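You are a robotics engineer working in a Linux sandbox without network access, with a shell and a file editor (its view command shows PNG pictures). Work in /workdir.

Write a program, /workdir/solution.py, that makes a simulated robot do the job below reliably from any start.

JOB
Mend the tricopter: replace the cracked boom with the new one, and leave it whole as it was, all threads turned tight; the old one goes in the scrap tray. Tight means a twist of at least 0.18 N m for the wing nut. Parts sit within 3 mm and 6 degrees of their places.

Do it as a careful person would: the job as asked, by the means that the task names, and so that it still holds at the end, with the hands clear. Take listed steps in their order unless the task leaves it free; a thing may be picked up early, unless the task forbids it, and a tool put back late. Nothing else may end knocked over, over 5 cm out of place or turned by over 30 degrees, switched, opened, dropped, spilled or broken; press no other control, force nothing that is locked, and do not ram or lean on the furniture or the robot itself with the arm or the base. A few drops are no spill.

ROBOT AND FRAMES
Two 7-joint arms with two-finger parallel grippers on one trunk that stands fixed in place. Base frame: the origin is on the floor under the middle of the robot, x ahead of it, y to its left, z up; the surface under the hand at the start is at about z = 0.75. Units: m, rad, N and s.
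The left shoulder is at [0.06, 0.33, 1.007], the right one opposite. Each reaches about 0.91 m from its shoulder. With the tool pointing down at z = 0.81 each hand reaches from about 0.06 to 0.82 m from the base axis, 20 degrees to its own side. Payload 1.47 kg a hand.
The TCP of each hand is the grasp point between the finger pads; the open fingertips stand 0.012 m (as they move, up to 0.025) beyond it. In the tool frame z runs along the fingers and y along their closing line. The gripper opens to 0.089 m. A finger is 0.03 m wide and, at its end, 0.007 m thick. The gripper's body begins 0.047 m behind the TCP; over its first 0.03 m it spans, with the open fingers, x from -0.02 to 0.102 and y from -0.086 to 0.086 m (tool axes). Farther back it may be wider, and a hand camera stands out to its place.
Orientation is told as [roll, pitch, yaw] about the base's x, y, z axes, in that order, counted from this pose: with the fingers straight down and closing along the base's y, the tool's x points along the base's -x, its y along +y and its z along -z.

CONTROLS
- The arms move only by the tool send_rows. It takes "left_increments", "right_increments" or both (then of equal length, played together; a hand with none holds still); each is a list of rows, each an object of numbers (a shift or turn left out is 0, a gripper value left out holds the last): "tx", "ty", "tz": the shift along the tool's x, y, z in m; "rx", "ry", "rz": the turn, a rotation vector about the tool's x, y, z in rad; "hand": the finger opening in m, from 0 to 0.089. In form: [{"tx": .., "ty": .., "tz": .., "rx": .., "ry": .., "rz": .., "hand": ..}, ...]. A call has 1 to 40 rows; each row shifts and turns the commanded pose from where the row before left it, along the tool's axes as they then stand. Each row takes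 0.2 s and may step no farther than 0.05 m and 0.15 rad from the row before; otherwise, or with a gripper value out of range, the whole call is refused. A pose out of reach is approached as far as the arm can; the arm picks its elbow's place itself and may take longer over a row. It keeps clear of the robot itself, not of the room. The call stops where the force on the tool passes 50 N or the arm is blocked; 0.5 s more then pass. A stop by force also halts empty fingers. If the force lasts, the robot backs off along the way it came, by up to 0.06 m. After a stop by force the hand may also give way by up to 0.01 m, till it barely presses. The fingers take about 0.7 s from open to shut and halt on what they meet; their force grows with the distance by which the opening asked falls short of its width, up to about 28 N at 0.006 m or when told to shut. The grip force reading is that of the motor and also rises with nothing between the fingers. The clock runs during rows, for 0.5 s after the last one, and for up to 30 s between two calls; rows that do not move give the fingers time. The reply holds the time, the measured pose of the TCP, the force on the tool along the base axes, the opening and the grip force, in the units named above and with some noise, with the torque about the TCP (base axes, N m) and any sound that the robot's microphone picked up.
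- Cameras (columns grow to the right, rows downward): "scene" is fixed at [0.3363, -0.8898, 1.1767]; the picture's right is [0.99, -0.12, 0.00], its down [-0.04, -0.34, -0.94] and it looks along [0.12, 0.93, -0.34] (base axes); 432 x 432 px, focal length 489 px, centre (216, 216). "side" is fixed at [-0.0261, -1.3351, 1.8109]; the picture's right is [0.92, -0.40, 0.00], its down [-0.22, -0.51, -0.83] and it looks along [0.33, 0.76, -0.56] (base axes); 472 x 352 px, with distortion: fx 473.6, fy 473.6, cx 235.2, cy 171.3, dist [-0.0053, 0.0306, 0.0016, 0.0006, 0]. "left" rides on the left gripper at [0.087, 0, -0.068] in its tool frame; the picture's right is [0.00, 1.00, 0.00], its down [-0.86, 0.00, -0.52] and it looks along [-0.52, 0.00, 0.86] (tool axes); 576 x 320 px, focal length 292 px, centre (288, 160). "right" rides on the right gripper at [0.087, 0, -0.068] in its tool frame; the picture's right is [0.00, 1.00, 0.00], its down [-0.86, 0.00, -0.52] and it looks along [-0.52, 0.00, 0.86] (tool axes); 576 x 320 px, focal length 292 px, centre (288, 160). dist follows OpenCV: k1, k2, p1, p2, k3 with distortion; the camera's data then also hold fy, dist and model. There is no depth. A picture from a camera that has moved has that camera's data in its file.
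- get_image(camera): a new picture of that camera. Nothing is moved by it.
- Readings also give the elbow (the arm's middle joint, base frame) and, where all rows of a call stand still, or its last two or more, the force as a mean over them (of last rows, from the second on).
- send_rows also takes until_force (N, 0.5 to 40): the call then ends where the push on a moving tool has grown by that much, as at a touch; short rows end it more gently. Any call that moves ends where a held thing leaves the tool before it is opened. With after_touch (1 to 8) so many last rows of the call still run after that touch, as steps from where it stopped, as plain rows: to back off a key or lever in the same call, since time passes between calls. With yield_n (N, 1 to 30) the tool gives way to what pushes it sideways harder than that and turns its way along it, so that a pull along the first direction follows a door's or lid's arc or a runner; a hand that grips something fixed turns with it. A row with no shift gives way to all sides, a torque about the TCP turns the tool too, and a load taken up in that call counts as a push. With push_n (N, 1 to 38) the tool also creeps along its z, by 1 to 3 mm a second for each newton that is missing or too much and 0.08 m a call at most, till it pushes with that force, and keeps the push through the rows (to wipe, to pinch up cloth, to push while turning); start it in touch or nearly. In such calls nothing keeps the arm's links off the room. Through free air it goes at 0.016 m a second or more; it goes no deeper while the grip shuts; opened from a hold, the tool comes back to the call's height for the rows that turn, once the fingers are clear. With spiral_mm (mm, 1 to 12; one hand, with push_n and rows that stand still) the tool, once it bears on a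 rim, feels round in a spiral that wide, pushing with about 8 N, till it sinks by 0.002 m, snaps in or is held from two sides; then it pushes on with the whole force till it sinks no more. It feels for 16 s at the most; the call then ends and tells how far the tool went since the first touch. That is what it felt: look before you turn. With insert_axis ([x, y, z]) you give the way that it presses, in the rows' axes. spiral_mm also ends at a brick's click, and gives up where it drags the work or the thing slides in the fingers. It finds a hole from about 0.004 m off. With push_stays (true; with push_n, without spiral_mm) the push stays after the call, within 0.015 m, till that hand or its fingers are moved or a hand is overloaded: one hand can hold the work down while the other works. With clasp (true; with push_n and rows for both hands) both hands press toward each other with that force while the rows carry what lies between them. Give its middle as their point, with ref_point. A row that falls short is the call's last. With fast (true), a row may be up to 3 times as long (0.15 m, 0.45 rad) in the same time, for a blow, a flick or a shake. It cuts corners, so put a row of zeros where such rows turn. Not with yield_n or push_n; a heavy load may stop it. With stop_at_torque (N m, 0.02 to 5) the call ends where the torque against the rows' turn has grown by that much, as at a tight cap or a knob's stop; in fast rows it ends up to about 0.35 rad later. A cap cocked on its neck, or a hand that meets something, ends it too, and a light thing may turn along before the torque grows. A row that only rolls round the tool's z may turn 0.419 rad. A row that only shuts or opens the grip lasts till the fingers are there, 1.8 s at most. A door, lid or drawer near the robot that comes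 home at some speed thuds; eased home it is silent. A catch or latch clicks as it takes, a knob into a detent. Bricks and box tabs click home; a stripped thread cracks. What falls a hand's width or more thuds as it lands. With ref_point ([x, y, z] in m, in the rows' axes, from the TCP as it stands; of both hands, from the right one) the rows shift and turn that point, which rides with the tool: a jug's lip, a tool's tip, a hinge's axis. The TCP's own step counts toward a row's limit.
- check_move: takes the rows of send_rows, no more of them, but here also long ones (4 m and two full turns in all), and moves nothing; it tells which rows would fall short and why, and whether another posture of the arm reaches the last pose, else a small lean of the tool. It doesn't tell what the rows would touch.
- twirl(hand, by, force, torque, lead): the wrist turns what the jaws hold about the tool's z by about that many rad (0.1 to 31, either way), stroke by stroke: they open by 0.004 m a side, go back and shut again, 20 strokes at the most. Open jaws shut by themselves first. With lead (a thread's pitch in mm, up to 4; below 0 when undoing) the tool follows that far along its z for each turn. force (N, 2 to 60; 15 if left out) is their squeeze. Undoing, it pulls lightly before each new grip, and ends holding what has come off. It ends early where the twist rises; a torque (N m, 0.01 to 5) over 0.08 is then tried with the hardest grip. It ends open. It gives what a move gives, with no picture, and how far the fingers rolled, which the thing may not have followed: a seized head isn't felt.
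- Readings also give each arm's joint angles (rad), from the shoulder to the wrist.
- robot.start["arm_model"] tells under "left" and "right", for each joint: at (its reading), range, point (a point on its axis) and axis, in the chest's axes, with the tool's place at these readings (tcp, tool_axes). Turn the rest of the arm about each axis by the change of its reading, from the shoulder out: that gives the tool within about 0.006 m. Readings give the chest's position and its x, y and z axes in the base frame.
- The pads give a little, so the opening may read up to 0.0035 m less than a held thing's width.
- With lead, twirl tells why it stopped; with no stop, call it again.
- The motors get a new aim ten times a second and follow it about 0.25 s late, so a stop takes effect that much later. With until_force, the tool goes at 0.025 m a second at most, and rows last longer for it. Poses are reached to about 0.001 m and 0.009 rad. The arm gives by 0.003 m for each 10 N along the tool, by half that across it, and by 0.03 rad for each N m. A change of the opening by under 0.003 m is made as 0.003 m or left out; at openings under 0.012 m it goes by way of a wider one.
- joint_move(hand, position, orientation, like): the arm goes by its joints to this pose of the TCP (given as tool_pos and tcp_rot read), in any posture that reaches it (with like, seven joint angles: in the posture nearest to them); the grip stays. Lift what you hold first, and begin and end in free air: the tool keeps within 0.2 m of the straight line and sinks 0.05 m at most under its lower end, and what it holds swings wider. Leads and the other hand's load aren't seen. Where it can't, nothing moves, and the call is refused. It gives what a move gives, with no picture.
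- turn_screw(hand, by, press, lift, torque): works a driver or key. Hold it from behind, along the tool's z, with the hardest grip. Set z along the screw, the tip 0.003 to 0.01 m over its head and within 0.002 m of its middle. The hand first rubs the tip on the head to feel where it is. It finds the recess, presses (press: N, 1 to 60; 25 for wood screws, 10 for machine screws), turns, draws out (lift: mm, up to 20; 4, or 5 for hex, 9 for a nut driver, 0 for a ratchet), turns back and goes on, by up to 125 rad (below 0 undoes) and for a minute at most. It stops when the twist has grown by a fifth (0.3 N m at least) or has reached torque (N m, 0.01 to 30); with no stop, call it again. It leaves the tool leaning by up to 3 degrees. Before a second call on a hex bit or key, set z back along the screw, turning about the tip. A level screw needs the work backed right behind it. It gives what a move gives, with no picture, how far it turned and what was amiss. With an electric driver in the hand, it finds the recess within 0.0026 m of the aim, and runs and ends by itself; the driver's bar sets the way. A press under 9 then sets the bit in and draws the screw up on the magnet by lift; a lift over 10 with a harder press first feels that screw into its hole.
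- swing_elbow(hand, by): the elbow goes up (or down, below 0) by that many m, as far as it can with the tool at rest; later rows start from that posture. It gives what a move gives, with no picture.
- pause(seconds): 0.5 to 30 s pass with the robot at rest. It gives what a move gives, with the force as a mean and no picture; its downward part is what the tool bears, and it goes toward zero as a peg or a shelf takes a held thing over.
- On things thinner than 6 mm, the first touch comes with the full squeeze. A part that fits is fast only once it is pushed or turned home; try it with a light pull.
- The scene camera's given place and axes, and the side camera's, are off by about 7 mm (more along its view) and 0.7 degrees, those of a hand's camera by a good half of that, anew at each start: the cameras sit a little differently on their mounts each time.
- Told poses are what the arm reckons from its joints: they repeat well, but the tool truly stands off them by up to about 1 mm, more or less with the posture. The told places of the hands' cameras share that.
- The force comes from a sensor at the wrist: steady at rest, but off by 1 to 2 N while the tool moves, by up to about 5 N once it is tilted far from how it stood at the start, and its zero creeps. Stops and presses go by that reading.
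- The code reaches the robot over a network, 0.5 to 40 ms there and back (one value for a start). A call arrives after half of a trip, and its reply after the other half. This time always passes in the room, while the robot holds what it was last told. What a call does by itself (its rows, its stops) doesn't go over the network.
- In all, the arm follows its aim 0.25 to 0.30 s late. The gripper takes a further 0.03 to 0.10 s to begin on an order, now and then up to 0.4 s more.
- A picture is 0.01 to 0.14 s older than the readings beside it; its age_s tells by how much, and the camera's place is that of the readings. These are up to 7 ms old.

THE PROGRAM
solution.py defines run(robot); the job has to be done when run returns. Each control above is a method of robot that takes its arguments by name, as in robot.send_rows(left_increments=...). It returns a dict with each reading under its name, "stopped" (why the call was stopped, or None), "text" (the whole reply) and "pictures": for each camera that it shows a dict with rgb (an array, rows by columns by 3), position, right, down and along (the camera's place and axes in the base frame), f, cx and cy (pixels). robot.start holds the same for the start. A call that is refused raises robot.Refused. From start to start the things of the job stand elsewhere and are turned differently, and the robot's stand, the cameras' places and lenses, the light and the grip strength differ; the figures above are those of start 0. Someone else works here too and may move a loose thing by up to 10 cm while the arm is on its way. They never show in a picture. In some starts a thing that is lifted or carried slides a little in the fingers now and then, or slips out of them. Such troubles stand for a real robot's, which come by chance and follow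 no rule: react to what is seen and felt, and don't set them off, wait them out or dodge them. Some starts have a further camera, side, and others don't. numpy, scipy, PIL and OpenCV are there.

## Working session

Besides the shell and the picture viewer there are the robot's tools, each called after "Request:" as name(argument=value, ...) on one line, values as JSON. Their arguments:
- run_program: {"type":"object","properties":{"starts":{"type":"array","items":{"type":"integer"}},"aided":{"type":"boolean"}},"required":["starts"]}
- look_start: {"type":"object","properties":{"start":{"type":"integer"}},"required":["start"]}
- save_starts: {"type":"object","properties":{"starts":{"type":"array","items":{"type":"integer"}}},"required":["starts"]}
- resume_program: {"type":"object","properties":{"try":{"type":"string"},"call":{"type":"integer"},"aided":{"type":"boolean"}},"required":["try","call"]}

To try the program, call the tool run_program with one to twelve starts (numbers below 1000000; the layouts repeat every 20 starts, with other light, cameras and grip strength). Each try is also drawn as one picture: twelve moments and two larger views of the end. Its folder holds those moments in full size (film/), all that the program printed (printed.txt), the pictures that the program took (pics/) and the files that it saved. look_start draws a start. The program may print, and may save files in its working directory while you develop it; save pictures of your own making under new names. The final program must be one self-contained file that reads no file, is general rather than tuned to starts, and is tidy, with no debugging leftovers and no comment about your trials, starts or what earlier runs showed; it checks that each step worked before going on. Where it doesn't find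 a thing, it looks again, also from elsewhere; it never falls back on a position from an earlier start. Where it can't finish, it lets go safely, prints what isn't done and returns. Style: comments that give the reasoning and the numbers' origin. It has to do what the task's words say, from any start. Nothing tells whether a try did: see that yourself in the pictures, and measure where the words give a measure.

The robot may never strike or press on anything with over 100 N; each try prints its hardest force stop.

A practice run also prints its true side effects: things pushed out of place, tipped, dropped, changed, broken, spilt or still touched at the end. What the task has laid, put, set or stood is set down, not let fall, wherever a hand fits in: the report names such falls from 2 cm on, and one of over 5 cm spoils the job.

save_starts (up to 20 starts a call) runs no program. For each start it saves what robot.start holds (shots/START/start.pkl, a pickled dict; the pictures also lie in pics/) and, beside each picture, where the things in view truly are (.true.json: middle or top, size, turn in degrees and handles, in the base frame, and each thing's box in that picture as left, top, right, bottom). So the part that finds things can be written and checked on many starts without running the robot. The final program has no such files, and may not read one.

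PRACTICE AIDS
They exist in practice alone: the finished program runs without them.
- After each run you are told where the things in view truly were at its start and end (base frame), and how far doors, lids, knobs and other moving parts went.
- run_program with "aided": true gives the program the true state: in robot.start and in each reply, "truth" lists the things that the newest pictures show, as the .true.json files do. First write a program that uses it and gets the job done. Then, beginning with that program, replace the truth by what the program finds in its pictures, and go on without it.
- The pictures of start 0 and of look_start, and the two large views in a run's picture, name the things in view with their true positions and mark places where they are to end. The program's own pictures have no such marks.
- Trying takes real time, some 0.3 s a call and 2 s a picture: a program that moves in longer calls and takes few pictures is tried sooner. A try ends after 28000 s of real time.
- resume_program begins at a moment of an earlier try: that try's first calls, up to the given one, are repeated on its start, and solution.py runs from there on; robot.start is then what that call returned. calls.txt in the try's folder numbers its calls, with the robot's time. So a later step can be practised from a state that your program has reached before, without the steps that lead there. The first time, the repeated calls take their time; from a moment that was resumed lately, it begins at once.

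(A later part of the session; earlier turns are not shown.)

```bash
cd /workdir && ls && wc -l see.py arm.py job.py dev.py && cat build.sh && cat see.py
```

```text
__pycache__
arm.py
build.sh
cs.py
data.py
dev.py
e1.py
e10.py
e11.py
e12.py
e2.py
e3.py
e4.py
e5.py
e6.py
e7.py
e8.py
e9.py
ed.py
h.py
job.py
job_v1.py
lay.py
lg.sh
lib0.py
lst.py
m1.py
mont.py
p1.py
pics
rect.py
reg.py
runs
see.py
see_old.py
see_v1.py
shots
solution.py
start0
t1.py
t10.py
t2.py
t3.py
t4.py
t5.py
t6.py
t7.py
t8.py
t9.py
v
v1.py
w1.py
x1.py
x2.py
  592 see.py
  173 arm.py
  664 job.py
   59 dev.py
 1488 total
#!/bin/bash
cd /workdir; cat see.py arm.py job.py > solution.py
for f in "$@"; do cat $f >> solution.py; done
python3 -m py_compile solution.py && python3 -m pyflakes solution.py 2>/dev/null; wc -l solution.py
import math
from collections import namedtuple

import cv2
import numpy as np
from scipy.optimize import least_squares
from scipy.spatial.transform import Rotation

# ---------------------------------------------------------------- frames

FLIP = np.diag([-1.0, 1.0, -1.0])      # tool axes at roll = pitch = yaw = 0
UP = np.array([0.0, 0.0, 1.0])
THIRD = 2 * math.pi / 3


def wrap(angle, period=2 * math.pi):
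    return (angle + period / 2) % period - period / 2


def heading(yaw):
    return np.array([math.cos(yaw), math.sin(yaw), 0.0])


def at(p, z):
    return np.array([p[0], p[1], z], float)


def apart(a, b):
    return math.hypot(a[0] - b[0], a[1] - b[1])


def frame(p, yaw=0.0, pitch=0.0, roll=0.0):
    T = np.eye(4)
    T[:3, :3] = Rotation.from_euler('xyz', [roll, pitch, yaw]).as_matrix()
    T[:3, 3] = p
    return T


def place(T, points):
    return np.asarray(points, float) @ T[:3, :3].T + T[:3, 3]


def origin(T):
    return T[:3, 3].copy()


def yaw_of(T):
    return math.atan2(T[1, 0], T[0, 0])


def shifted(T, shift):
    return frame(shift) @ T


def raised(T, z):
    return shifted(T, (z - T[2, 3]) * UP)


def relative(A, B):
    return np.linalg.inv(A) @ B


def nudged(T, x):
    """T shifted over the table by x[0], x[1] and turned about the vertical by x[2]."""
    c, s = math.cos(x[2]), math.sin(x[2])
    N = T.copy()
    N[:2, :3] = np.array([[c, -s], [s, c]]) @ T[:2, :3]
    N[:2, 3] += x[:2]
    return N


def box(xs, ys, zs):
    return np.array([(x, y, z) for x in xs for y in ys for z in zs], float)


def ring(radius, z, n, x=0.0, phase=0.0):
    a = phase + np.arange(n) * 2 * math.pi / n
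    return np.stack([x + radius * np.cos(a), radius * np.sin(a), np.full(n, float(z))], 1)


def drum(radius, zs, n=16, x=0.0, phase=0.0):
    return np.vstack([ring(radius, z, n, x, phase) for z in zs])


# ---------------------------------------------------------------- the parts

PLATE = drum(0.050, (0.0, 0.006), 6, phase=math.pi / 6)
PIN_R = 0.021
WOOD = box((-0.009, 0.074), (-0.006, 0.006), (0.006, 0.018))
NECK = box((0.074, 0.099), (-0.006, 0.006), (0.006, 0.022))
MOTOR = drum(0.014, (0.019, 0.038), 12, x=0.111)
FOOT = box((0.099, 0.123), (-0.017, 0.017), (0.0, 0.006))
BOOM = (WOOD, NECK, MOTOR, FOOT)
RIVET = np.array([0.0, 0.0, 0.018])
DISC = drum(0.0275, (0.0, 0.012))
DOTS = ring(0.0198, 0.012, 6)
TRAY = box((-0.1, 0.1), (-0.05, 0.05), (0.0, 0.03))


def lying(side):
    """A boom on its side rests on its inner end, the foot's edge and the motor."""
    return frame((0, 0, 0.006), 0, -0.085) @ frame((0, 0, 0), roll=side * 1.66) @ frame((0, 0, -0.012))


# ---------------------------------------------------------------- pictures

CELL = 0.005
GRID = np.stack(np.meshgrid(np.arange(0.1, 1.05, CELL), np.arange(-0.8, 0.7, CELL), [0.0], indexing='ij'), -1)[:, :, 0]


def depth(mask):
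    return cv2.distanceTransform(np.pad(mask, 1).astype(np.uint8), cv2.DIST_L2, 5)[1:-1, 1:-1] * CELL


def morph(mask, kind, size):
    return cv2.morphologyEx(mask.astype(np.uint8), kind, np.ones((size, size))) > 0


class View:
    def __init__(self, picture, mount, gap):
        self.f = picture['f']
        self.centre = np.array([picture['cx'], picture['cy']])
        self.told = np.array(picture['position']), np.array([picture[k] for k in ('right', 'down', 'along')]).T
        self.remount(mount)
        rgb = np.asarray(picture['rgb'], np.float32)
        r, g, b = rgb.transpose(2, 0, 1)
        greenish = (g > r) & (g > 1.05 * b) & (g > 50)
        cloth = np.median(rgb[greenish], 0) if greenish.sum() > 2000 else np.float32([135, 155, 125])
        self.norm = rgb / (cloth * np.float32([1.2, 1.0, 1.09]))
        self.glare = np.clip((rgb.min(2) - 205) / 30, 0, 1)
        self.warm = self.norm[..., 0] - self.norm[..., 2]
        r, g, b = cv2.GaussianBlur(self.norm, (0, 0), 0.7).transpose(2, 0, 1) + 0.01
        sat, hue = (r - b) / r, (g - b) / np.maximum(r - b, 1e-3)
        self.open = ~self.fingers(gap, r.shape)
        self.green = (g - r) / np.maximum(g, 0.3) / 0.167
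        self.table = (self.green > 0.55) & (abs(b / g - 0.917) < 0.1) & (g > 0.33)
        vivid = r - b > 0.1
        self.wood = vivid & (sat > 0.2) & (hue > 0.46) & (hue < 0.95)
        self.orange = vivid & (sat > 0.42) & (hue <= 0.46) & (hue > 0.04 + 0.2 * sat)
        self.red = vivid & (sat > 0.42) & (hue <= 0.04 + 0.2 * sat)
        self.purple = (b > 1.35 * g) & (r > 1.1 * g) & (b > 0.3)
        plain = ~(self.table | vivid | self.purple) & self.open
        self.dark = plain & (g < 0.6)
        self.pale = plain & (g > 0.45) & (abs(self.green) < 0.55)

    def remount(self, mount):
        p, axes = self.told
        self.eye = p + axes @ mount[:3]
        self.axes = axes @ Rotation.from_rotvec(mount[3:]).as_matrix()

    def fingers(self, gap, shape):
        axes = np.array([[0.0, 1.0, 0.0], [-0.8559, 0.0, -0.5172], [-0.5172, 0.0, 0.8559]]).T
        mask = np.zeros(shape, np.uint8)
        for s in (-1, 1):
            inner = gap / 2 - 0.003
            for part in (box((-0.018, 0.018), (s * inner, s * (inner + 0.021)), (-0.04, fingertip(gap) + 0.003)),
                         box((-0.018, 0.018), (s * inner, s * (inner + 0.036)), (-0.045, fingertip(gap) - 0.03))):
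                q = (part - (0.087, 0.0, -0.068)) @ axes
                uv = self.centre + self.f * q[:, :2] / q[:, 2:]
                cv2.fillConvexPoly(mask, cv2.convexHull(uv.astype(np.int32)), 1)
        return mask > 0

    def pixels(self, points):
        q = (np.asarray(points) - self.eye) @ self.axes
        return self.centre + self.f * q[..., :2] / np.maximum(q[..., 2:], 0.02)

    def onto(self, uv, z):
        d = (np.asarray(uv, float) - self.centre) / self.f
        d = np.concatenate([d, np.ones_like(d[..., :1])], -1) @ self.axes.T
        return self.eye + d * (z - self.eye[2]) / np.minimum(d[..., 2:], -0.05)

    def sample(self, layer, uv, border=cv2.BORDER_CONSTANT):
        uv = np.asarray(uv, np.float32)
        flat = uv.reshape(-1, uv.shape[-2], 2)
        out = cv2.remap(np.asarray(layer, np.float32), flat[..., 0], flat[..., 1], cv2.INTER_LINEAR, borderMode=border)
        return out.reshape(uv.shape[:-1])

    def share(self, layer, points):
        return float(self.sample(layer, self.pixels(points)).mean())

    def patch(self, centre, half, step):
        s = np.arange(-round(half / step), round(half / step) + 1) * step
        points = np.stack([*np.meshgrid(centre[0] + s, centre[1] + s), np.full((len(s), len(s)), centre[2])], -1)
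        return points, self.pixels(points)

    def plan(self, layer, z):
        return self.sample(layer, self.pixels(GRID + z * UP))

    def hull(self, points):
        uv = self.pixels(points)
        return uv, cv2.convexHull(uv.astype(np.float32), returnPoints=False)[:, 0]


def fingertip(gap):
    swing = 0.0355 - (0.089 - gap) / 2
    return math.sqrt(0.055 ** 2 - swing ** 2) - 0.030


def blobs(mask, least):
    n, labels, stats, _ = cv2.connectedComponentsWithStats(mask.astype(np.uint8))
    return [np.argwhere(labels == i)[:, ::-1] for i in range(1, n) if stats[i, cv2.CC_STAT_AREA] >= least]


class Evidence:
    """A map of +1 for and -1 against a part, ready to be summed over outlines."""

    def __init__(self, view, weight):
        self.view = view
        padded = np.pad(np.asarray(weight, np.float32), 1)
        self.sums = np.cumsum(padded, 1)

    def polygon(self, uv):
        step = np.roll(uv, -1, 0) - uv
        n = int(min(60, max(3, np.abs(step[:, 1]).max() / 2)))
        t = (np.arange(n)[:, None] + 0.5) / n
        rim = uv[:, None] + t * step[:, None] + (0.5, 1.0)
        return float(self.view.sample(self.sums, rim, cv2.BORDER_REPLICATE).mean(1) @ step[:, 1])

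    def __call__(self, points):
        uv, hull = self.view.hull(points)
        return self.polygon(uv[hull])


def climb(score, start, steps, rounds, move=nudged):
    """Pattern search: try a step each way in each direction, halve the steps when none helps."""
    x, steps = np.zeros(len(steps)), np.diag(steps)
    best = score(start)
    for _ in range(rounds):
        for _ in range(25):
            before = best
            for step in (*steps, *-steps):
                value = score(move(start, x + step))
                if value > best + 1e-6:
                    best, x = value, x + step
            if best == before:
                break
        steps = steps / 2
    return best, move(start, x)


def edges(view, layer, corners, T, reach, contrast, keep):
    uv, hull = view.hull(place(T, corners))
    points, normals = [], []
    for a, b in zip(hull, np.roll(hull, -1)):
        side = uv[b] - uv[a]
        n = int(min(60, np.linalg.norm(side) / 3))
        if n > 2:
            t = (np.arange(1, n - 1)[:, None] + 0.5) / n
            points.append(corners[a] + t * (corners[b] - corners[a]))
            normals.append(np.tile(np.array([side[1], -side[0]]) / np.linalg.norm(side), (len(t), 1)))
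    if not points:
        return np.zeros((0, 3)), np.zeros((0, 2)), np.zeros((0, 2))
    points, normals = np.vstack(points), np.vstack(normals)
    uv = view.pixels(place(T, points))
    s = np.arange(-reach - 3, reach + 3.1, 0.5)
    profile = view.sample(layer, uv[:, None] + s[:, None] * normals[:, None])
    fall = profile[:, :-6] - profile[:, 6:]
    peak = fall[:, 3:-3].argmax(1) + 3
    top = fall[np.arange(len(fall)), peak]
    weight = np.clip(fall - 0.6 * top[:, None], 1e-9, None) * (abs(np.arange(fall.shape[1]) - peak[:, None]) <= 4)
    found = uv + (weight @ s[3:-3] / weight.sum(1))[:, None] * normals
    inside = (np.abs(found - view.centre) < view.centre - 5).all(1)
    good = (top > contrast) & inside & keep(points, found, normals)
    return points[good], normals[good], found[good]


def edge_misses(view, T, found):
    points, normals, uv = found
    return ((view.pixels(place(T, points)) - uv) * normals).sum(1)


def solve(misses, x, scale=0.01):
    return least_squares(misses, x, x_scale=scale, loss='cauchy', f_scale=0.7).x


def outline(view, T, parts, border=0):
    mask = np.zeros(np.add(view.table.shape, 2 * border), np.uint8)
    for part in parts:
        uv, hull = view.hull(place(T, part))
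        cv2.fillConvexPoly(mask, np.round(np.clip(uv[hull], -2000, 2000) + border).astype(np.int32), 1)
    return mask > 0


def filled(view, layer, T, parts):
    mask = outline(view, T, parts) & view.open
    return (layer & mask).sum() / max(1, mask.sum())


def shown(view, T, parts):
    return (outline(view, T, parts) & view.open).sum() / max(1, outline(view, T, parts, 300).sum())


def snugness(view, T, parts, margin=0.008):
    """Overlap of a part's outline with what is not table near it."""
    mask = outline(view, T, parts)
    near = morph(mask, cv2.MORPH_DILATE, 2 * round(margin * view.f / np.linalg.norm(view.eye - origin(T))) + 1)
    mask, thing = mask & view.open, ~view.table & view.open & near
    return (mask & thing).sum() / max(1, (mask | thing).sum())


# ---- clamp disc

def find_dots(view, near):
    points, uv = view.patch(near, 0.042, 0.0004)
    red = cv2.GaussianBlur(view.sample(view.norm[..., 0], uv), (0, 0), 1.0)
    orange = view.sample(view.orange, uv)
    shifts = [(round(10 * math.sin(a)), round(10 * math.cos(a))) for a in np.arange(12) * math.pi / 6]
    around = np.min([np.roll(red, s, (0, 1)) for s in shifts], 0)
    within = np.min([np.roll(orange, s, (0, 1)) for s in shifts], 0) > 0.5
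    dip = cv2.GaussianBlur(np.clip(1 - red / np.maximum(around, 0.1), 0, 0.3) * within, (0, 0), 2.0)
    dots = []
    for i, j in np.argwhere((dip == cv2.dilate(dip, np.ones((9, 9)))) & (dip > 0.03)):
        if 8 < min(i, j) and max(i, j) < len(red) - 9:
            window = np.s_[i - 8:i + 9, j - 8:j + 9]
            weight = around[i, j] - red[window]
            weight = np.clip(weight - 0.35 * weight.max(), 1e-9, None)
            dots.append((weight[..., None] * points[window]).sum((0, 1)) / weight.sum())
    dots = np.array(dots)
    best = (3.0, None)
    for a in dots:
        for b in dots:
            for steps in (1, 2, 3):
                chord, half = b - a, steps * math.pi / 6
                c = (a + b) / 2 + np.cross(UP, chord) / 2 / math.tan(half)
                if abs(apart(a, c) / DOTS[0, 0] - 1) > 0.2 or apart(c, near) > 0.016:
                    continue
                T = frame(c - (0, 0, DOTS[0, 2]), math.atan2(a[1] - c[1], a[0] - c[0]))
                gaps = np.linalg.norm(place(T, ring(apart(a, c), DOTS[0, 2], 6))[:, None] - dots, axis=2)
                hit = gaps.min(1) < 0.0025
                score = hit.sum() - 100 * gaps.min(1)[hit].sum()
                if score > best[0]:
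                    best = score, (T, DOTS[hit], view.pixels(dots[gaps.argmin(1)[hit]]))
    return best[1]


def orange_spots(view, z):
    """Middles of the orange patches that have the disc's size if they lie at height z."""
    found = []
    for blob in blobs(cv2.morphologyEx(view.orange.astype(np.uint8), cv2.MORPH_OPEN, np.ones((3, 3))), 120):
        (x, y), radius = cv2.minEnclosingCircle(view.onto(blob, z)[:, :2].astype(np.float32) * 1000)
        if 20 < radius < 42:
            found.append(np.array([x / 1000, y / 1000, z]))
    return found


def find_disc(view, z):
    """The disc lying flat with its underside at z: (pose, dots of the model, their pixels)."""
    for near in orange_spots(view, z + 0.01):
        found = find_dots(view, at(near, z + DOTS[0, 2]))
        if found:
            T, dots, uv = found
            T = nudged(T, solve(lambda x: (view.pixels(place(nudged(T, x), dots)) - uv).ravel(), np.zeros(3)))
            return T, dots, uv
    return None


# ---- booms

def boom_score(view):
    wood = Evidence(view, 1.0 * (view.wood | view.red) + 0.6 * view.pale - (view.table | view.purple | view.orange) - 0.4 * view.dark)
    black = Evidence(view, 0.4 * view.open + 0.5 * view.dark - 1.4 * (view.table | view.purple))

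    def score(T):
        return wood(place(T, WOOD)) + sum(share * black(place(T, part)) for part, share in
                                          ((NECK, 0.6), (MOTOR, 0.8), (FOOT, 0.4)))
    return score


def boom_nudged(T, x):
    """Along and across the boom, turning about its middle, which keeps the search's directions apart."""
    u = heading(yaw_of(T))
    v = np.cross(UP, u)
    return nudged(T, [*(x[0] * u + (x[1] - 0.055 * x[2]) * v)[:2], x[2]])


def boom_quality(view, T):
    if shown(view, T, BOOM) < 0.8 or filled(view, view.wood, T, [WOOD]) < 0.15 or filled(view, view.red, T, BOOM) > 0.15:
        return 0.0
    colours = filled(view, view.wood | view.pale | view.red, T, [WOOD]) + filled(view, view.dark, T, [NECK, MOTOR, FOOT])
    return snugness(view, T, BOOM) * min(1.0, 0.4 + 0.5 * colours) - 0.04 * (not upright(T))


def find_booms(view, z, wanted=lambda p: True):
    """Booms that stand or lie at height z, as (snugness, pose), the best first."""
    score, found = boom_score(view), []
    sticks = blobs(morph(view.wood | view.red, cv2.MORPH_CLOSE, 5), 60) + blobs(morph(view.open & ~view.table, cv2.MORPH_OPEN, 3), 200)
    for blob in sticks:
        points = view.onto(blob, z + 0.015)
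        middle = points.mean(0)
        spread, axes = np.linalg.eigh(np.cov(points[:, :2].T))
        length, width = np.sqrt(12 * np.maximum(spread[::-1], 0))
        if not (0.028 < length < 0.21 and width < 0.07 and length > 1.8 * width and wanted(middle)) or \
                view.share(view.table, at(middle, z) + ring(0.05, 0, 24)) < 0.2:
            continue
        tries = []
        for yaw in math.atan2(axes[1, 1], axes[0, 1]) + np.array([0, math.pi]):
            for rest in (np.eye(4), lying(1), lying(-1)):
                seeds = [frame(at(middle - s * heading(yaw), z), yaw) @ rest for s in np.arange(0.0, 0.1, 0.008)]
                _, T = climb(score, max(seeds, key=score), (0.004, 0.004, 0.06), 4, boom_nudged)
                tries.append((boom_quality(view, T), T))
        found.append(max(tries, key=lambda t: t[0]))
    return sorted(found, key=lambda f: -f[0])


def upright(T):
    return T[2, 2] > 0.9


def find_rivet(view, T, half=0.006):
    """Pixel of the rivet: a spot 4 mm wide that differs from the even, wooden ring round it."""
    step = 0.00025
    points, uv = view.patch(place(T, RIVET), half + 0.004, step)
    colour = np.stack([view.sample(view.norm[..., c], uv) for c in range(3)], -1)
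    r = np.hypot(*np.meshgrid(*[np.arange(-16, 17) * step] * 2))

    def mean(layer, kernel):
        return cv2.filter2D(layer, -1, np.float32(kernel / kernel.sum()))
    rim, core = abs(r - 0.0035) < 0.0004, r < 0.0018
    around = mean(colour, rim)
    uneven = np.sqrt(np.abs(mean(colour ** 2, rim) - around ** 2).sum(2))
    differs = np.sqrt(np.abs(mean(colour ** 2, core) - 2 * around * mean(colour, core) + around ** 2).sum(2))
    wooden = mean(view.sample(view.wood | (view.pale & (view.norm[..., 0] > 0.85)), uv), rim) > 0.8
    score = ((differs - 2 * uneven) * wooden / (around[..., 0] + 0.1))[16:-16, 16:-16]
    if score.max() < 0.08:
        return None
    i, j = np.array(np.unravel_index(score.argmax(), score.shape)) + 16
    window = np.s_[i - 16:i + 17, j - 16:j + 17]
    weight = np.clip(np.linalg.norm(colour[window] - around[i, j], axis=2) / differs[i, j] - 0.25, 0, 0.4) * (r < 0.0032)
    return view.pixels((weight[..., None] * points[window]).sum((0, 1)) / weight.sum())


def fit_boom(view, T):
    """An upright boom near T: its line by its outline, its place along that line by the rivet."""
    _, T = climb(boom_score(view), T, (0.002, 0.002, 0.03), 4, boom_nudged)
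    uv = find_rivet(view, T, 0.008)
    if uv is None:
        return None
    rivet, motor = view.onto(uv, T[2, 3] + RIVET[2]), place(T, (0.09, 0, 0))
    return frame(at(rivet, T[2, 3]), math.atan2(motor[1] - rivet[1], motor[0] - rivet[0]))


# ---- hub

def seat(hub, k=0):
    return hub @ frame((0, 0, 0), k * THIRD) @ frame((PIN_R, 0, 0))


def fit_hub(view, T):
    def keep(points, uv, normals):
        return (view.sample(view.table, uv + 4 * normals) > 0.5) & \
            (view.sample(view.dark | view.pale, uv - 3 * normals) > 0.5)
    x = np.zeros(3)
    for reach in (6, 3):
        found = edges(view, -view.norm[..., 1], PLATE, nudged(T, x), reach, 0.1, keep)
        x = solve(lambda x: np.r_[edge_misses(view, nudged(T, x), found), x / (0.01, 0.01, 0.2)], x)
    T = nudged(T, x)
    on_edge = found[0][abs(edge_misses(view, T, found)) < 1]
    sides = np.round(np.arctan2(on_edge[:, 1], on_edge[:, 0]) / (math.pi / 3)).astype(int) % 6
    return T if len(on_edge) >= 15 and (np.bincount(sides) >= 3).sum() >= 3 else None


def stick(first, last):
    return np.linspace((first, 0, 0.017), (last, 0, 0.017), 30)


def cracked(view, T):
    return view.share(view.red, place(T, stick(0.015, 0.07))) > 0.06


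def find_hub(view, z, prior=None):
    timber = view.wood | view.red | view.pale
    wood = Evidence(view, 1.0 * timber - 0.4 * view.pale - view.table - view.purple)
    plate = Evidence(view, 1.0 * (view.open & ~view.table) - view.table)

    def score(T):
        return plate(place(T, PLATE)) + sum(wood(place(seat(T, k), WOOD)) for k in range(3))
    inside = depth(morph(view.plan(view.open & ~(view.table | view.red | view.purple), z + 0.01) > 0.5, cv2.MORPH_CLOSE, 5))
    while inside.max() > 0.028:
        middle = GRID[np.unravel_index(inside.argmax(), inside.shape)]
        inside[np.linalg.norm(GRID - middle, axis=2) < 0.08] = 0
        if view.share(view.table, at(middle, z) + ring(0.085, 0, 36)) < 0.25:
            continue
        tries = [climb(score, frame(at(middle, z), yaw), (0.008, 0.008, 0.1), 2) for yaw in np.arange(6) * THIRD / 6]
        _, T = climb(score, max(tries, key=lambda t: t[0])[1], (0.002, 0.002, 0.03), 3)
        if snugness(view, T, [PLATE] + [place(seat(np.eye(4), k), WOOD) for k in range(3)]) < 0.55:
            continue
        seats = [k for k in range(3) if view.share(timber, place(seat(T, k), stick(0.03, 0.07))) > 0.5]
        if prior is not None and len(seats) >= 2:
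            return frame(origin(T), yaw_of(prior) + wrap(yaw_of(T) - yaw_of(prior), THIRD))
        taped = [k for k in seats if cracked(view, seat(T, k))]
        if len(seats) >= 2 and len(taped) == 1:
            return frame(origin(T), yaw_of(T) + taped[0] * THIRD)
    return None


# ---- tray

def find_tray(view, z, prior=None):
    evidence = Evidence(view, 1.0 * view.red - view.table)

    def score(T):
        return evidence(place(T, TRAY)) - (0 if prior is None else 2000 * apart(origin(T), origin(prior)))
    seeds = [] if prior is None else [prior]
    for blob in blobs(view.red, 600):
        middle = view.onto(blob, z + 0.02).mean(0)
        seeds += [frame(at(middle, z), yaw) for yaw in np.arange(4) * math.pi / 4]
    if not seeds:
        return None
    _, T = max((climb(score, T, (0.02, 0.02, 0.2), 5) for T in seeds), key=lambda t: t[0])
    fits = snugness(view, T, [TRAY], 0.015) > 0.75 and filled(view, view.red, T, [TRAY]) > 0.5
    return T if fits and shown(view, T, [TRAY]) > (0.5 if prior is None else 0.2) else None


# ---- wing nut

def prism(outline, shift):
    """Faces of a convex outline drawn out along shift, each as (corners, outward normal)."""
    sides = [np.array([a, b, b + shift, a + shift]) for a, b in zip(outline, np.roll(outline, -1, 0))]
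    middle, faces = outline.mean(0) + shift / 2, []
    for face in (outline, outline + shift, *sides):
        normal = np.cross(face[1] - face[0], face[2] - face[1])
        faces.append((face, normal * np.sign(normal @ (face[0] - middle)) / np.linalg.norm(normal)))
    return faces


NUT_SOLIDS = [prism(ring(0.0086, 0, 12), 0.0108 * UP)] + [
    prism(ring(0.0059, -0.002, 8, x, math.pi / 8)[:, [0, 2, 1]] + 0.0154 * UP, np.array([0, 0.004, 0]))
    for x in (-0.0126, 0.0126)]
NUT = np.vstack([face for solid in NUT_SOLIDS for face, _ in solid[:2]])


def greyness(view):
    r, g, b = view.norm.transpose(2, 0, 1) + 0.01
    grey = np.clip(np.minimum(1.25 - 1.5 * (g - r) / g / 0.167, (0.68 - (r - b) / r) / 0.4), 0, 1)
    return np.maximum(grey * ~(view.purple | view.wood), view.glare) * view.open


def nut_picture(view, T, corner, size):
    canvas = np.zeros((3 * size, 3 * size), np.uint8)
    eye = (view.eye - origin(T)) @ T[:3, :3]
    for solid in sorted(NUT_SOLIDS, key=lambda s: -np.linalg.norm(s[0][0].mean(0) - eye)):
        for face, normal in solid:
            ray = face[0] - eye
            if ray @ normal < 0:
                skyward = (ray - 2 * (ray @ normal) * normal) @ T[2, :3] > 0
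                inward = normal[0] * face[0, 0] < -0.003 and upright(T)
                uv = (view.pixels(place(T, face)) - corner) * 3 + 1
                cv2.fillConvexPoly(canvas, np.round(uv * 16).astype(np.int32), 255 * int(skyward or inward), shift=4)
    return cv2.resize(canvas, (size, size), interpolation=cv2.INTER_AREA) / 255


def fit_nut(view, grey, seeds):
    uv = np.vstack([view.pixels(place(T, NUT)) for T in seeds])
    corner, size = np.floor(uv.min(0) - 12).astype(int), min(200, int(np.ptp(uv, axis=0).max()) + 24)
    seen = cv2.warpAffine(grey, np.float32([[1, 0, -corner[0]], [0, 1, -corner[1]]]), (size, size))

    def score(T):
        drawn = cv2.GaussianBlur(nut_picture(view, T, corner, size), (0, 0), 0.8)
        return float((drawn * (2 * seen - drawn)).sum())
    tries = [climb(score, T, (0.002, 0.002, 0.15), 2) for T in sorted(seeds, key=score)[-3:]]
    _, T = climb(score, max(tries, key=lambda t: t[0])[1], (0.0005, 0.0005, 0.04), 3)
    uv, hull = view.hull(place(T, NUT))
    near = cv2.fillConvexPoly(np.zeros((size, size), np.uint8), (uv[hull] - corner).astype(np.int32), 1)
    drawn = nut_picture(view, T, corner, size)
    either = np.maximum(drawn, seen) * morph(near, cv2.MORPH_DILATE, 7)
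    return np.minimum(drawn, seen).sum() / max(1.0, either.sum()), T


def standing_nuts(p):
    return [frame(p, yaw) for yaw in np.arange(12) * math.pi / 12]


def bored(view, T):
    rim, bore = (np.median(view.sample(view.norm[..., 1], view.pixels(place(T, ring(r, 0.0108, 16))))) for r in (0.0062, 0.002))
    return bore < 0.8 * rim and view.share(view.open, place(T, NUT)) > 0.9


def find_nut(view, z, prior=None):
    grey = greyness(view)
    if prior is not None:
        quality, T = fit_nut(view, grey, [prior])
        if quality > 0.68 and bored(view, T):
            return T
    found = []
    for blob in blobs(morph((grey > 0.6) & (view.norm[..., 1] > 0.45), cv2.MORPH_CLOSE, 3), 25):
        points = view.onto(blob, z + 0.012)
        if 0.012 < np.ptp(points, axis=0).max() < 0.05:
            middle = np.median(points, 0)
            if view.share(view.table, middle + ring(0.03, -0.012, 24)) > 0.3:
                found.append(fit_nut(view, grey, standing_nuts(at(middle, z))))
    quality, T = max((f for f in found if bored(view, f[1])), key=lambda f: f[0], default=(0, None))
    return T if quality > 0.62 else None
```

```bash
cd /workdir && cat arm.py && cat dev.py
```

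```text
# ---------------------------------------------------------------- the arms

class Mishap(Exception):
    """A step went wrong; it can be begun again after a new look."""


class Slip(Mishap):
    pass


ROW_KEYS = ('tx', 'ty', 'tz', 'rx', 'ry', 'rz')


def angles(T):
    return Rotation.from_matrix(T[:3, :3]).as_euler('xyz')


def turn_between(A, B):
    return Rotation.from_matrix(relative(A, B)[:3, :3]).magnitude()


class Arm:
    def __init__(self, robot, side):
        self.robot, self.side = robot, side
        self.sign = 1 if side == 'left' else -1
        start = robot.start
        self.shoulder = start['chest position'] + start['arm_model'][side]['point'][0] @ np.array(start['chest axes'])
        self.mount = np.zeros(6)
        self.width = None
        self.resting = False
        self.read(start)
        self.aim = self.pose

    def read(self, reply):
        side = self.side
        roll, pitch, yaw = reply[side + '_tcp_rot']
        self.pose = frame(reply[side + '_tool_pos'], yaw, pitch, roll)
        self.force = np.array(reply.get(side + '_mean force', reply[side + '_wrist_force']))
        self.twist = reply[side + '_wrist_torque'][2]
        self.gap = reply[side + '_finger_gap']
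        self.joints = reply[side + '_joint angles']
        self.wrist = self.joints[6]

    def look(self):
        return View(self.robot.get_image(camera=self.side)['pictures'][self.side], self.mount, self.gap)

    def bearing(self, p):
        return math.atan2(p[1] - self.shoulder[1], p[0] - self.shoulder[0])

    def wrist_at(self, p, yaw):
        return wrap(self.sign * (yaw - self.bearing(p)) - math.pi)

    def yaw_for(self, p, wrist):
        return self.bearing(p) + self.sign * (wrist + math.pi)

    def nearest_yaw(self, T, period, wrist):
        wanted = self.yaw_for(origin(T), wrist)
        return wanted + wrap(yaw_of(T) - wanted, period)

    def reach(self, z):
        return 0.076 + math.sqrt(0.649 ** 2 - (z - self.shoulder[2] + 0.247) ** 2)

    def in_reach(self, p):
        out = np.clip(apart(p, self.shoulder), 0.25, self.reach(p[2]) - 0.02)
        return at(self.shoulder + out * heading(self.bearing(p)), p[2])

    def row(self, shift=(0, 0, 0), turn=(0, 0, 0)):
        shift, turn = np.round(shift, 4), np.round(turn, 4)
        step = frame(shift)
        step[:3, :3] = Rotation.from_rotvec(turn).as_matrix()
        self.aim = self.aim @ step
        return dict(zip(ROW_KEYS, map(float, [*FLIP @ shift, *FLIP @ turn])))

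    def line(self, goal, step=0.04, turn=None):
        start, first = origin(self.aim), angles(self.aim)
        shift, change = origin(goal) - start, wrap(angles(goal) - first)
        change[2] = change[2] if turn is None else turn
        n = max(1, math.ceil(max(np.linalg.norm(shift) / step, np.linalg.norm(change) / 0.14)))
        rows = []
        for t in np.arange(1, n + 1) / n:
            ahead = relative(self.aim, frame(start + t * shift, *(first + t * change)[::-1]))
            rows.append(self.row(origin(ahead), Rotation.from_matrix(ahead[:3, :3]).as_rotvec()))
        return rows

    def spin(self, angle, step=0.4):
        n = math.ceil(abs(angle) / step)
        return [self.row(turn=(0, 0, angle / n)) for _ in range(n)]

    def play(self, rows, **how):
        for i in range(0, len(rows), 40):
            reply = self.robot.send_rows(**{self.side + '_increments': rows[i:i + 40]}, **how)
            self.read(reply)
            if reply['stopped']:
                self.aim = self.pose
                break
        if self.width is not None and self.gap < self.width - 0.003:
            self.width = None
            raise Slip('it slipped out of the fingers')
        return reply['stopped']

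    def winding(self, goal):
        short = wrap(yaw_of(goal) - yaw_of(self.aim))
        swing = self.bearing(origin(goal)) - self.bearing(origin(self.aim))

        def end(turn):
            return abs(self.wrist + self.sign * (turn - swing))
        turns = [short + k * 2 * math.pi for k in (0, -1, 1)]
        if min(map(end, turns)) > 2.6:
            aim = self.aim
            for turn in (t for t in turns if end(t) < 3.7):
                rows, self.aim = self.line(goal, 0.05, turn), aim
                rows = rows if len(rows) <= 40 else None
                if rows and 'every row is in reach' in self.robot.check_move(**{self.side + '_increments': rows})['text']:
                    return turn
        return min(turns, key=end)

    def lift_elbow(self):
        self.read(self.robot.swing_elbow(hand=self.side, by=0.3))

    def swing(self, goal):
        p, (roll, pitch, yaw) = origin(goal), angles(goal)
        like = [-self.sign * self.bearing(p) - 0.15, self.joints[1], 0, self.joints[3], 0, self.joints[5], self.wrist_at(p, yaw)]
        reply = self.robot.joint_move(hand=self.side, position=p.tolist(), orientation=[roll, pitch, yaw], like=like)
        self.read(reply)
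        self.aim = self.pose
        if reply['stopped']:
            raise Mishap('the arm was stopped: ' + reply['stopped'])

    def go(self, goal, step=0.04, gap=None, exact=False, **how):
        for _ in range(3):
            far = apart(origin(goal), origin(self.aim)) > 0.08 or turn_between(goal, self.aim) > 0.6
            rows = self.line(goal, step, self.winding(goal))
            if gap is not None:
                rows[0]['hand'] = gap
            stop = self.play(rows, **how)
            if stop:
                raise Mishap('the hand was stopped: ' + stop)
            miss, skew = np.linalg.norm(origin(goal) - origin(self.pose)), turn_between(goal, self.pose)
            if miss > 0.004 or skew > 0.04:
                self.lift_elbow()
                self.aim = self.pose
                continue
            if far:
                self.lift_elbow()
            if exact and (np.linalg.norm(origin(goal) - origin(self.pose)) > 0.0007 or skew > 0.008):
                self.aim = self.pose
                self.play(self.line(goal))
            return
        raise Mishap('the %s hand cannot reach there' % self.side)

    def by(self, shift):
        return shifted(self.aim, shift)

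    def lower(self, z, force=3.0, slow=0.012):
        rows = self.line(raised(self.aim, z + slow), 0.005) if self.aim[2, 3] > z + slow + 0.001 else []
        rows += self.line(raised(self.aim, z), 0.001)
        return self.play(rows, until_force=force) is not None

    def rest(self):
        self.play([{}] * 4)
        return self.force

    def grip(self, width, squeeze=0.011):
        self.play([{'hand': max(0.0, width - squeeze)}])
        if abs(self.gap - width) > 0.003:
            raise Mishap('the fingers closed on %.0f mm instead of %.0f' % (1000 * self.gap, 1000 * width))
        self.width = self.gap

    def release(self, gap):
        self.width = None
        self.play([{'hand': gap}])


# ======== development only
import json as _json, traceback as _tb, builtins as _b
np.set_printoptions(suppress=True, linewidth=200, precision=4)
_S = dict(n=0, t=0.0, truth=[], rec=[])
def _log(*a):
    with open('log.txt', 'a') as f: _b.print(f"{_S['n']:3d} {_S['t']:5.0f}", *a, file=f)
def print(*a): _b.print(*a); _log('PRINT', *a)
def _who(): return '>'.join(f.name for f in _tb.extract_stack() if not f.name.startswith('_') and f.name in vars(Job) and f.name not in ('persist', 'travel', 'look'))
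class _Robot:
    def __init__(s, r): s.r = r; s.start = r.start; s.Refused = r.Refused
    def __getattr__(s, k):
        def _f(**kw):
            _S['n'] += 1
            o = getattr(s.r, k)(**kw); _S['t'] = o.get('time', _S['t'])
            side = 'left' if 'left_increments' in kw or kw.get('hand') == 'left' or kw.get('camera') == 'left' else 'right'
            if k == 'get_image':
                _S['truth'] = o.get('truth', []); a = getattr(_S['job'], side)
                _S['rec'].append(dict(n=_S['n'], tag=_who(), side=side, pose=a.pose.tolist(), gap=a.gap, mount=list(a.mount), z=_S['job'].z, truth=_S['truth'], where={k: v.tolist() for k, v in _S['job'].where.items()}))
                _json.dump(_S['rec'], open('rec.json', 'w')); _log('pic', _who())
            elif k == 'check_move': _log('check', o['text'][:150])
            elif k == 'joint_move': _log(side[0], 'joint', _who(), o[side + '_tool_pos'], 'E', o[side + '_elbow'], np.round(o[side + '_joint angles'], 2), o['stopped'] or '')
            elif k == 'send_rows':
                h = [l for l in o['text'].split('\n') if 'heard' in l]
                _log(side[0], _who(), len(kw[side + '_increments']), 'p', o[side + '_tool_pos'], 'y', o[side + '_tcp_rot'][2], 'q7', o[side + '_joint angles'][6], 'F', o.get(side + '_mean force', o[side + '_wrist_force']), 'T', o[side + '_wrist_torque'][2], 'g', o[side + '_finger_gap'], *(['Ey', o['left_elbow'][1]] if side == 'left' else []), ('STOP ' + o['stopped'][:40]) if o['stopped'] else '', *h)
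            return o
        return _f
def _true(name, T):
    n = {'hub': 'tricopter hub', 'tray': 'scrap tray', 'old boom': 'cracked boom', 'new boom': 'boom'}.get(name, name); out = []
    for t in _S['truth']:
        if t['name'] == n:
            y = math.radians(t['yaw']); c = np.array(t['centre'])
            if name == 'hub': c = c + 0.02975 * heading(y + math.pi / 2); y -= math.pi / 6
            if 'boom' in name: c = c - 0.0585 * heading(y)
            out.append((apart(c, origin(T)) if T is not None else 0, c, y, t['tilt'], t['foot_top_z']))
    if not out: return ''
    _, c, y, tilt, z = min(out, key=lambda o: o[0])
    if T is None: return f'truth {c} tilt {tilt} z {z}'
    per = {'clamp disc': math.pi / 3, 'wing nut': math.pi, 'tray': math.pi}.get(name, 2 * math.pi)
    return f"err {((origin(T) - c)[:2] * 1000).round(1)} {math.degrees(wrap(yaw_of(T) - y, per)):.1f} tilt {tilt} z {z}"
def _wrap(cls, k, f):
    g = getattr(cls, k)
    def _w(*a, **kw):
        o = g(*a, **kw); f(o, *a); return o
    setattr(cls, k, _w)
_wrap(Job, '__init__', lambda o, j, r: _S.update(job=j))
_wrap(Job, 'spy', lambda T, j, v, n: _log('  spy', n, None if T is None else (origin(T), round(math.degrees(yaw_of(T)), 1), round(T[2, 2], 2)), _true(n, T)))
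_wrap(Job, 'over_hub', lambda o, j, f: _log('  hub', origin(j.where['hub']), round(math.degrees(yaw_of(j.where['hub'])), 1), _true('hub', j.where['hub'])))
_wrap(Job, 'feel_table', lambda o, j: _log('  table', j.z))
_wrap(Job, 'calibrate', lambda o, j, a: _log('  mount', a.mount))
_wrap(Job, 'rivet_misses', lambda o, j: _log('  rivet miss', [None if m is None else (m * 1000).round(1).tolist() for m in o]))
TRIES = 2
_wrap(Job, 'fetch', lambda o, j, a, n: _log('  inside', n, origin(o) * 1000, yaw_of(o)))
_run = run
def run(robot):
    try: _run(_Robot(robot))
    except Exception:
        _log(_tb.format_exc()); raise
```

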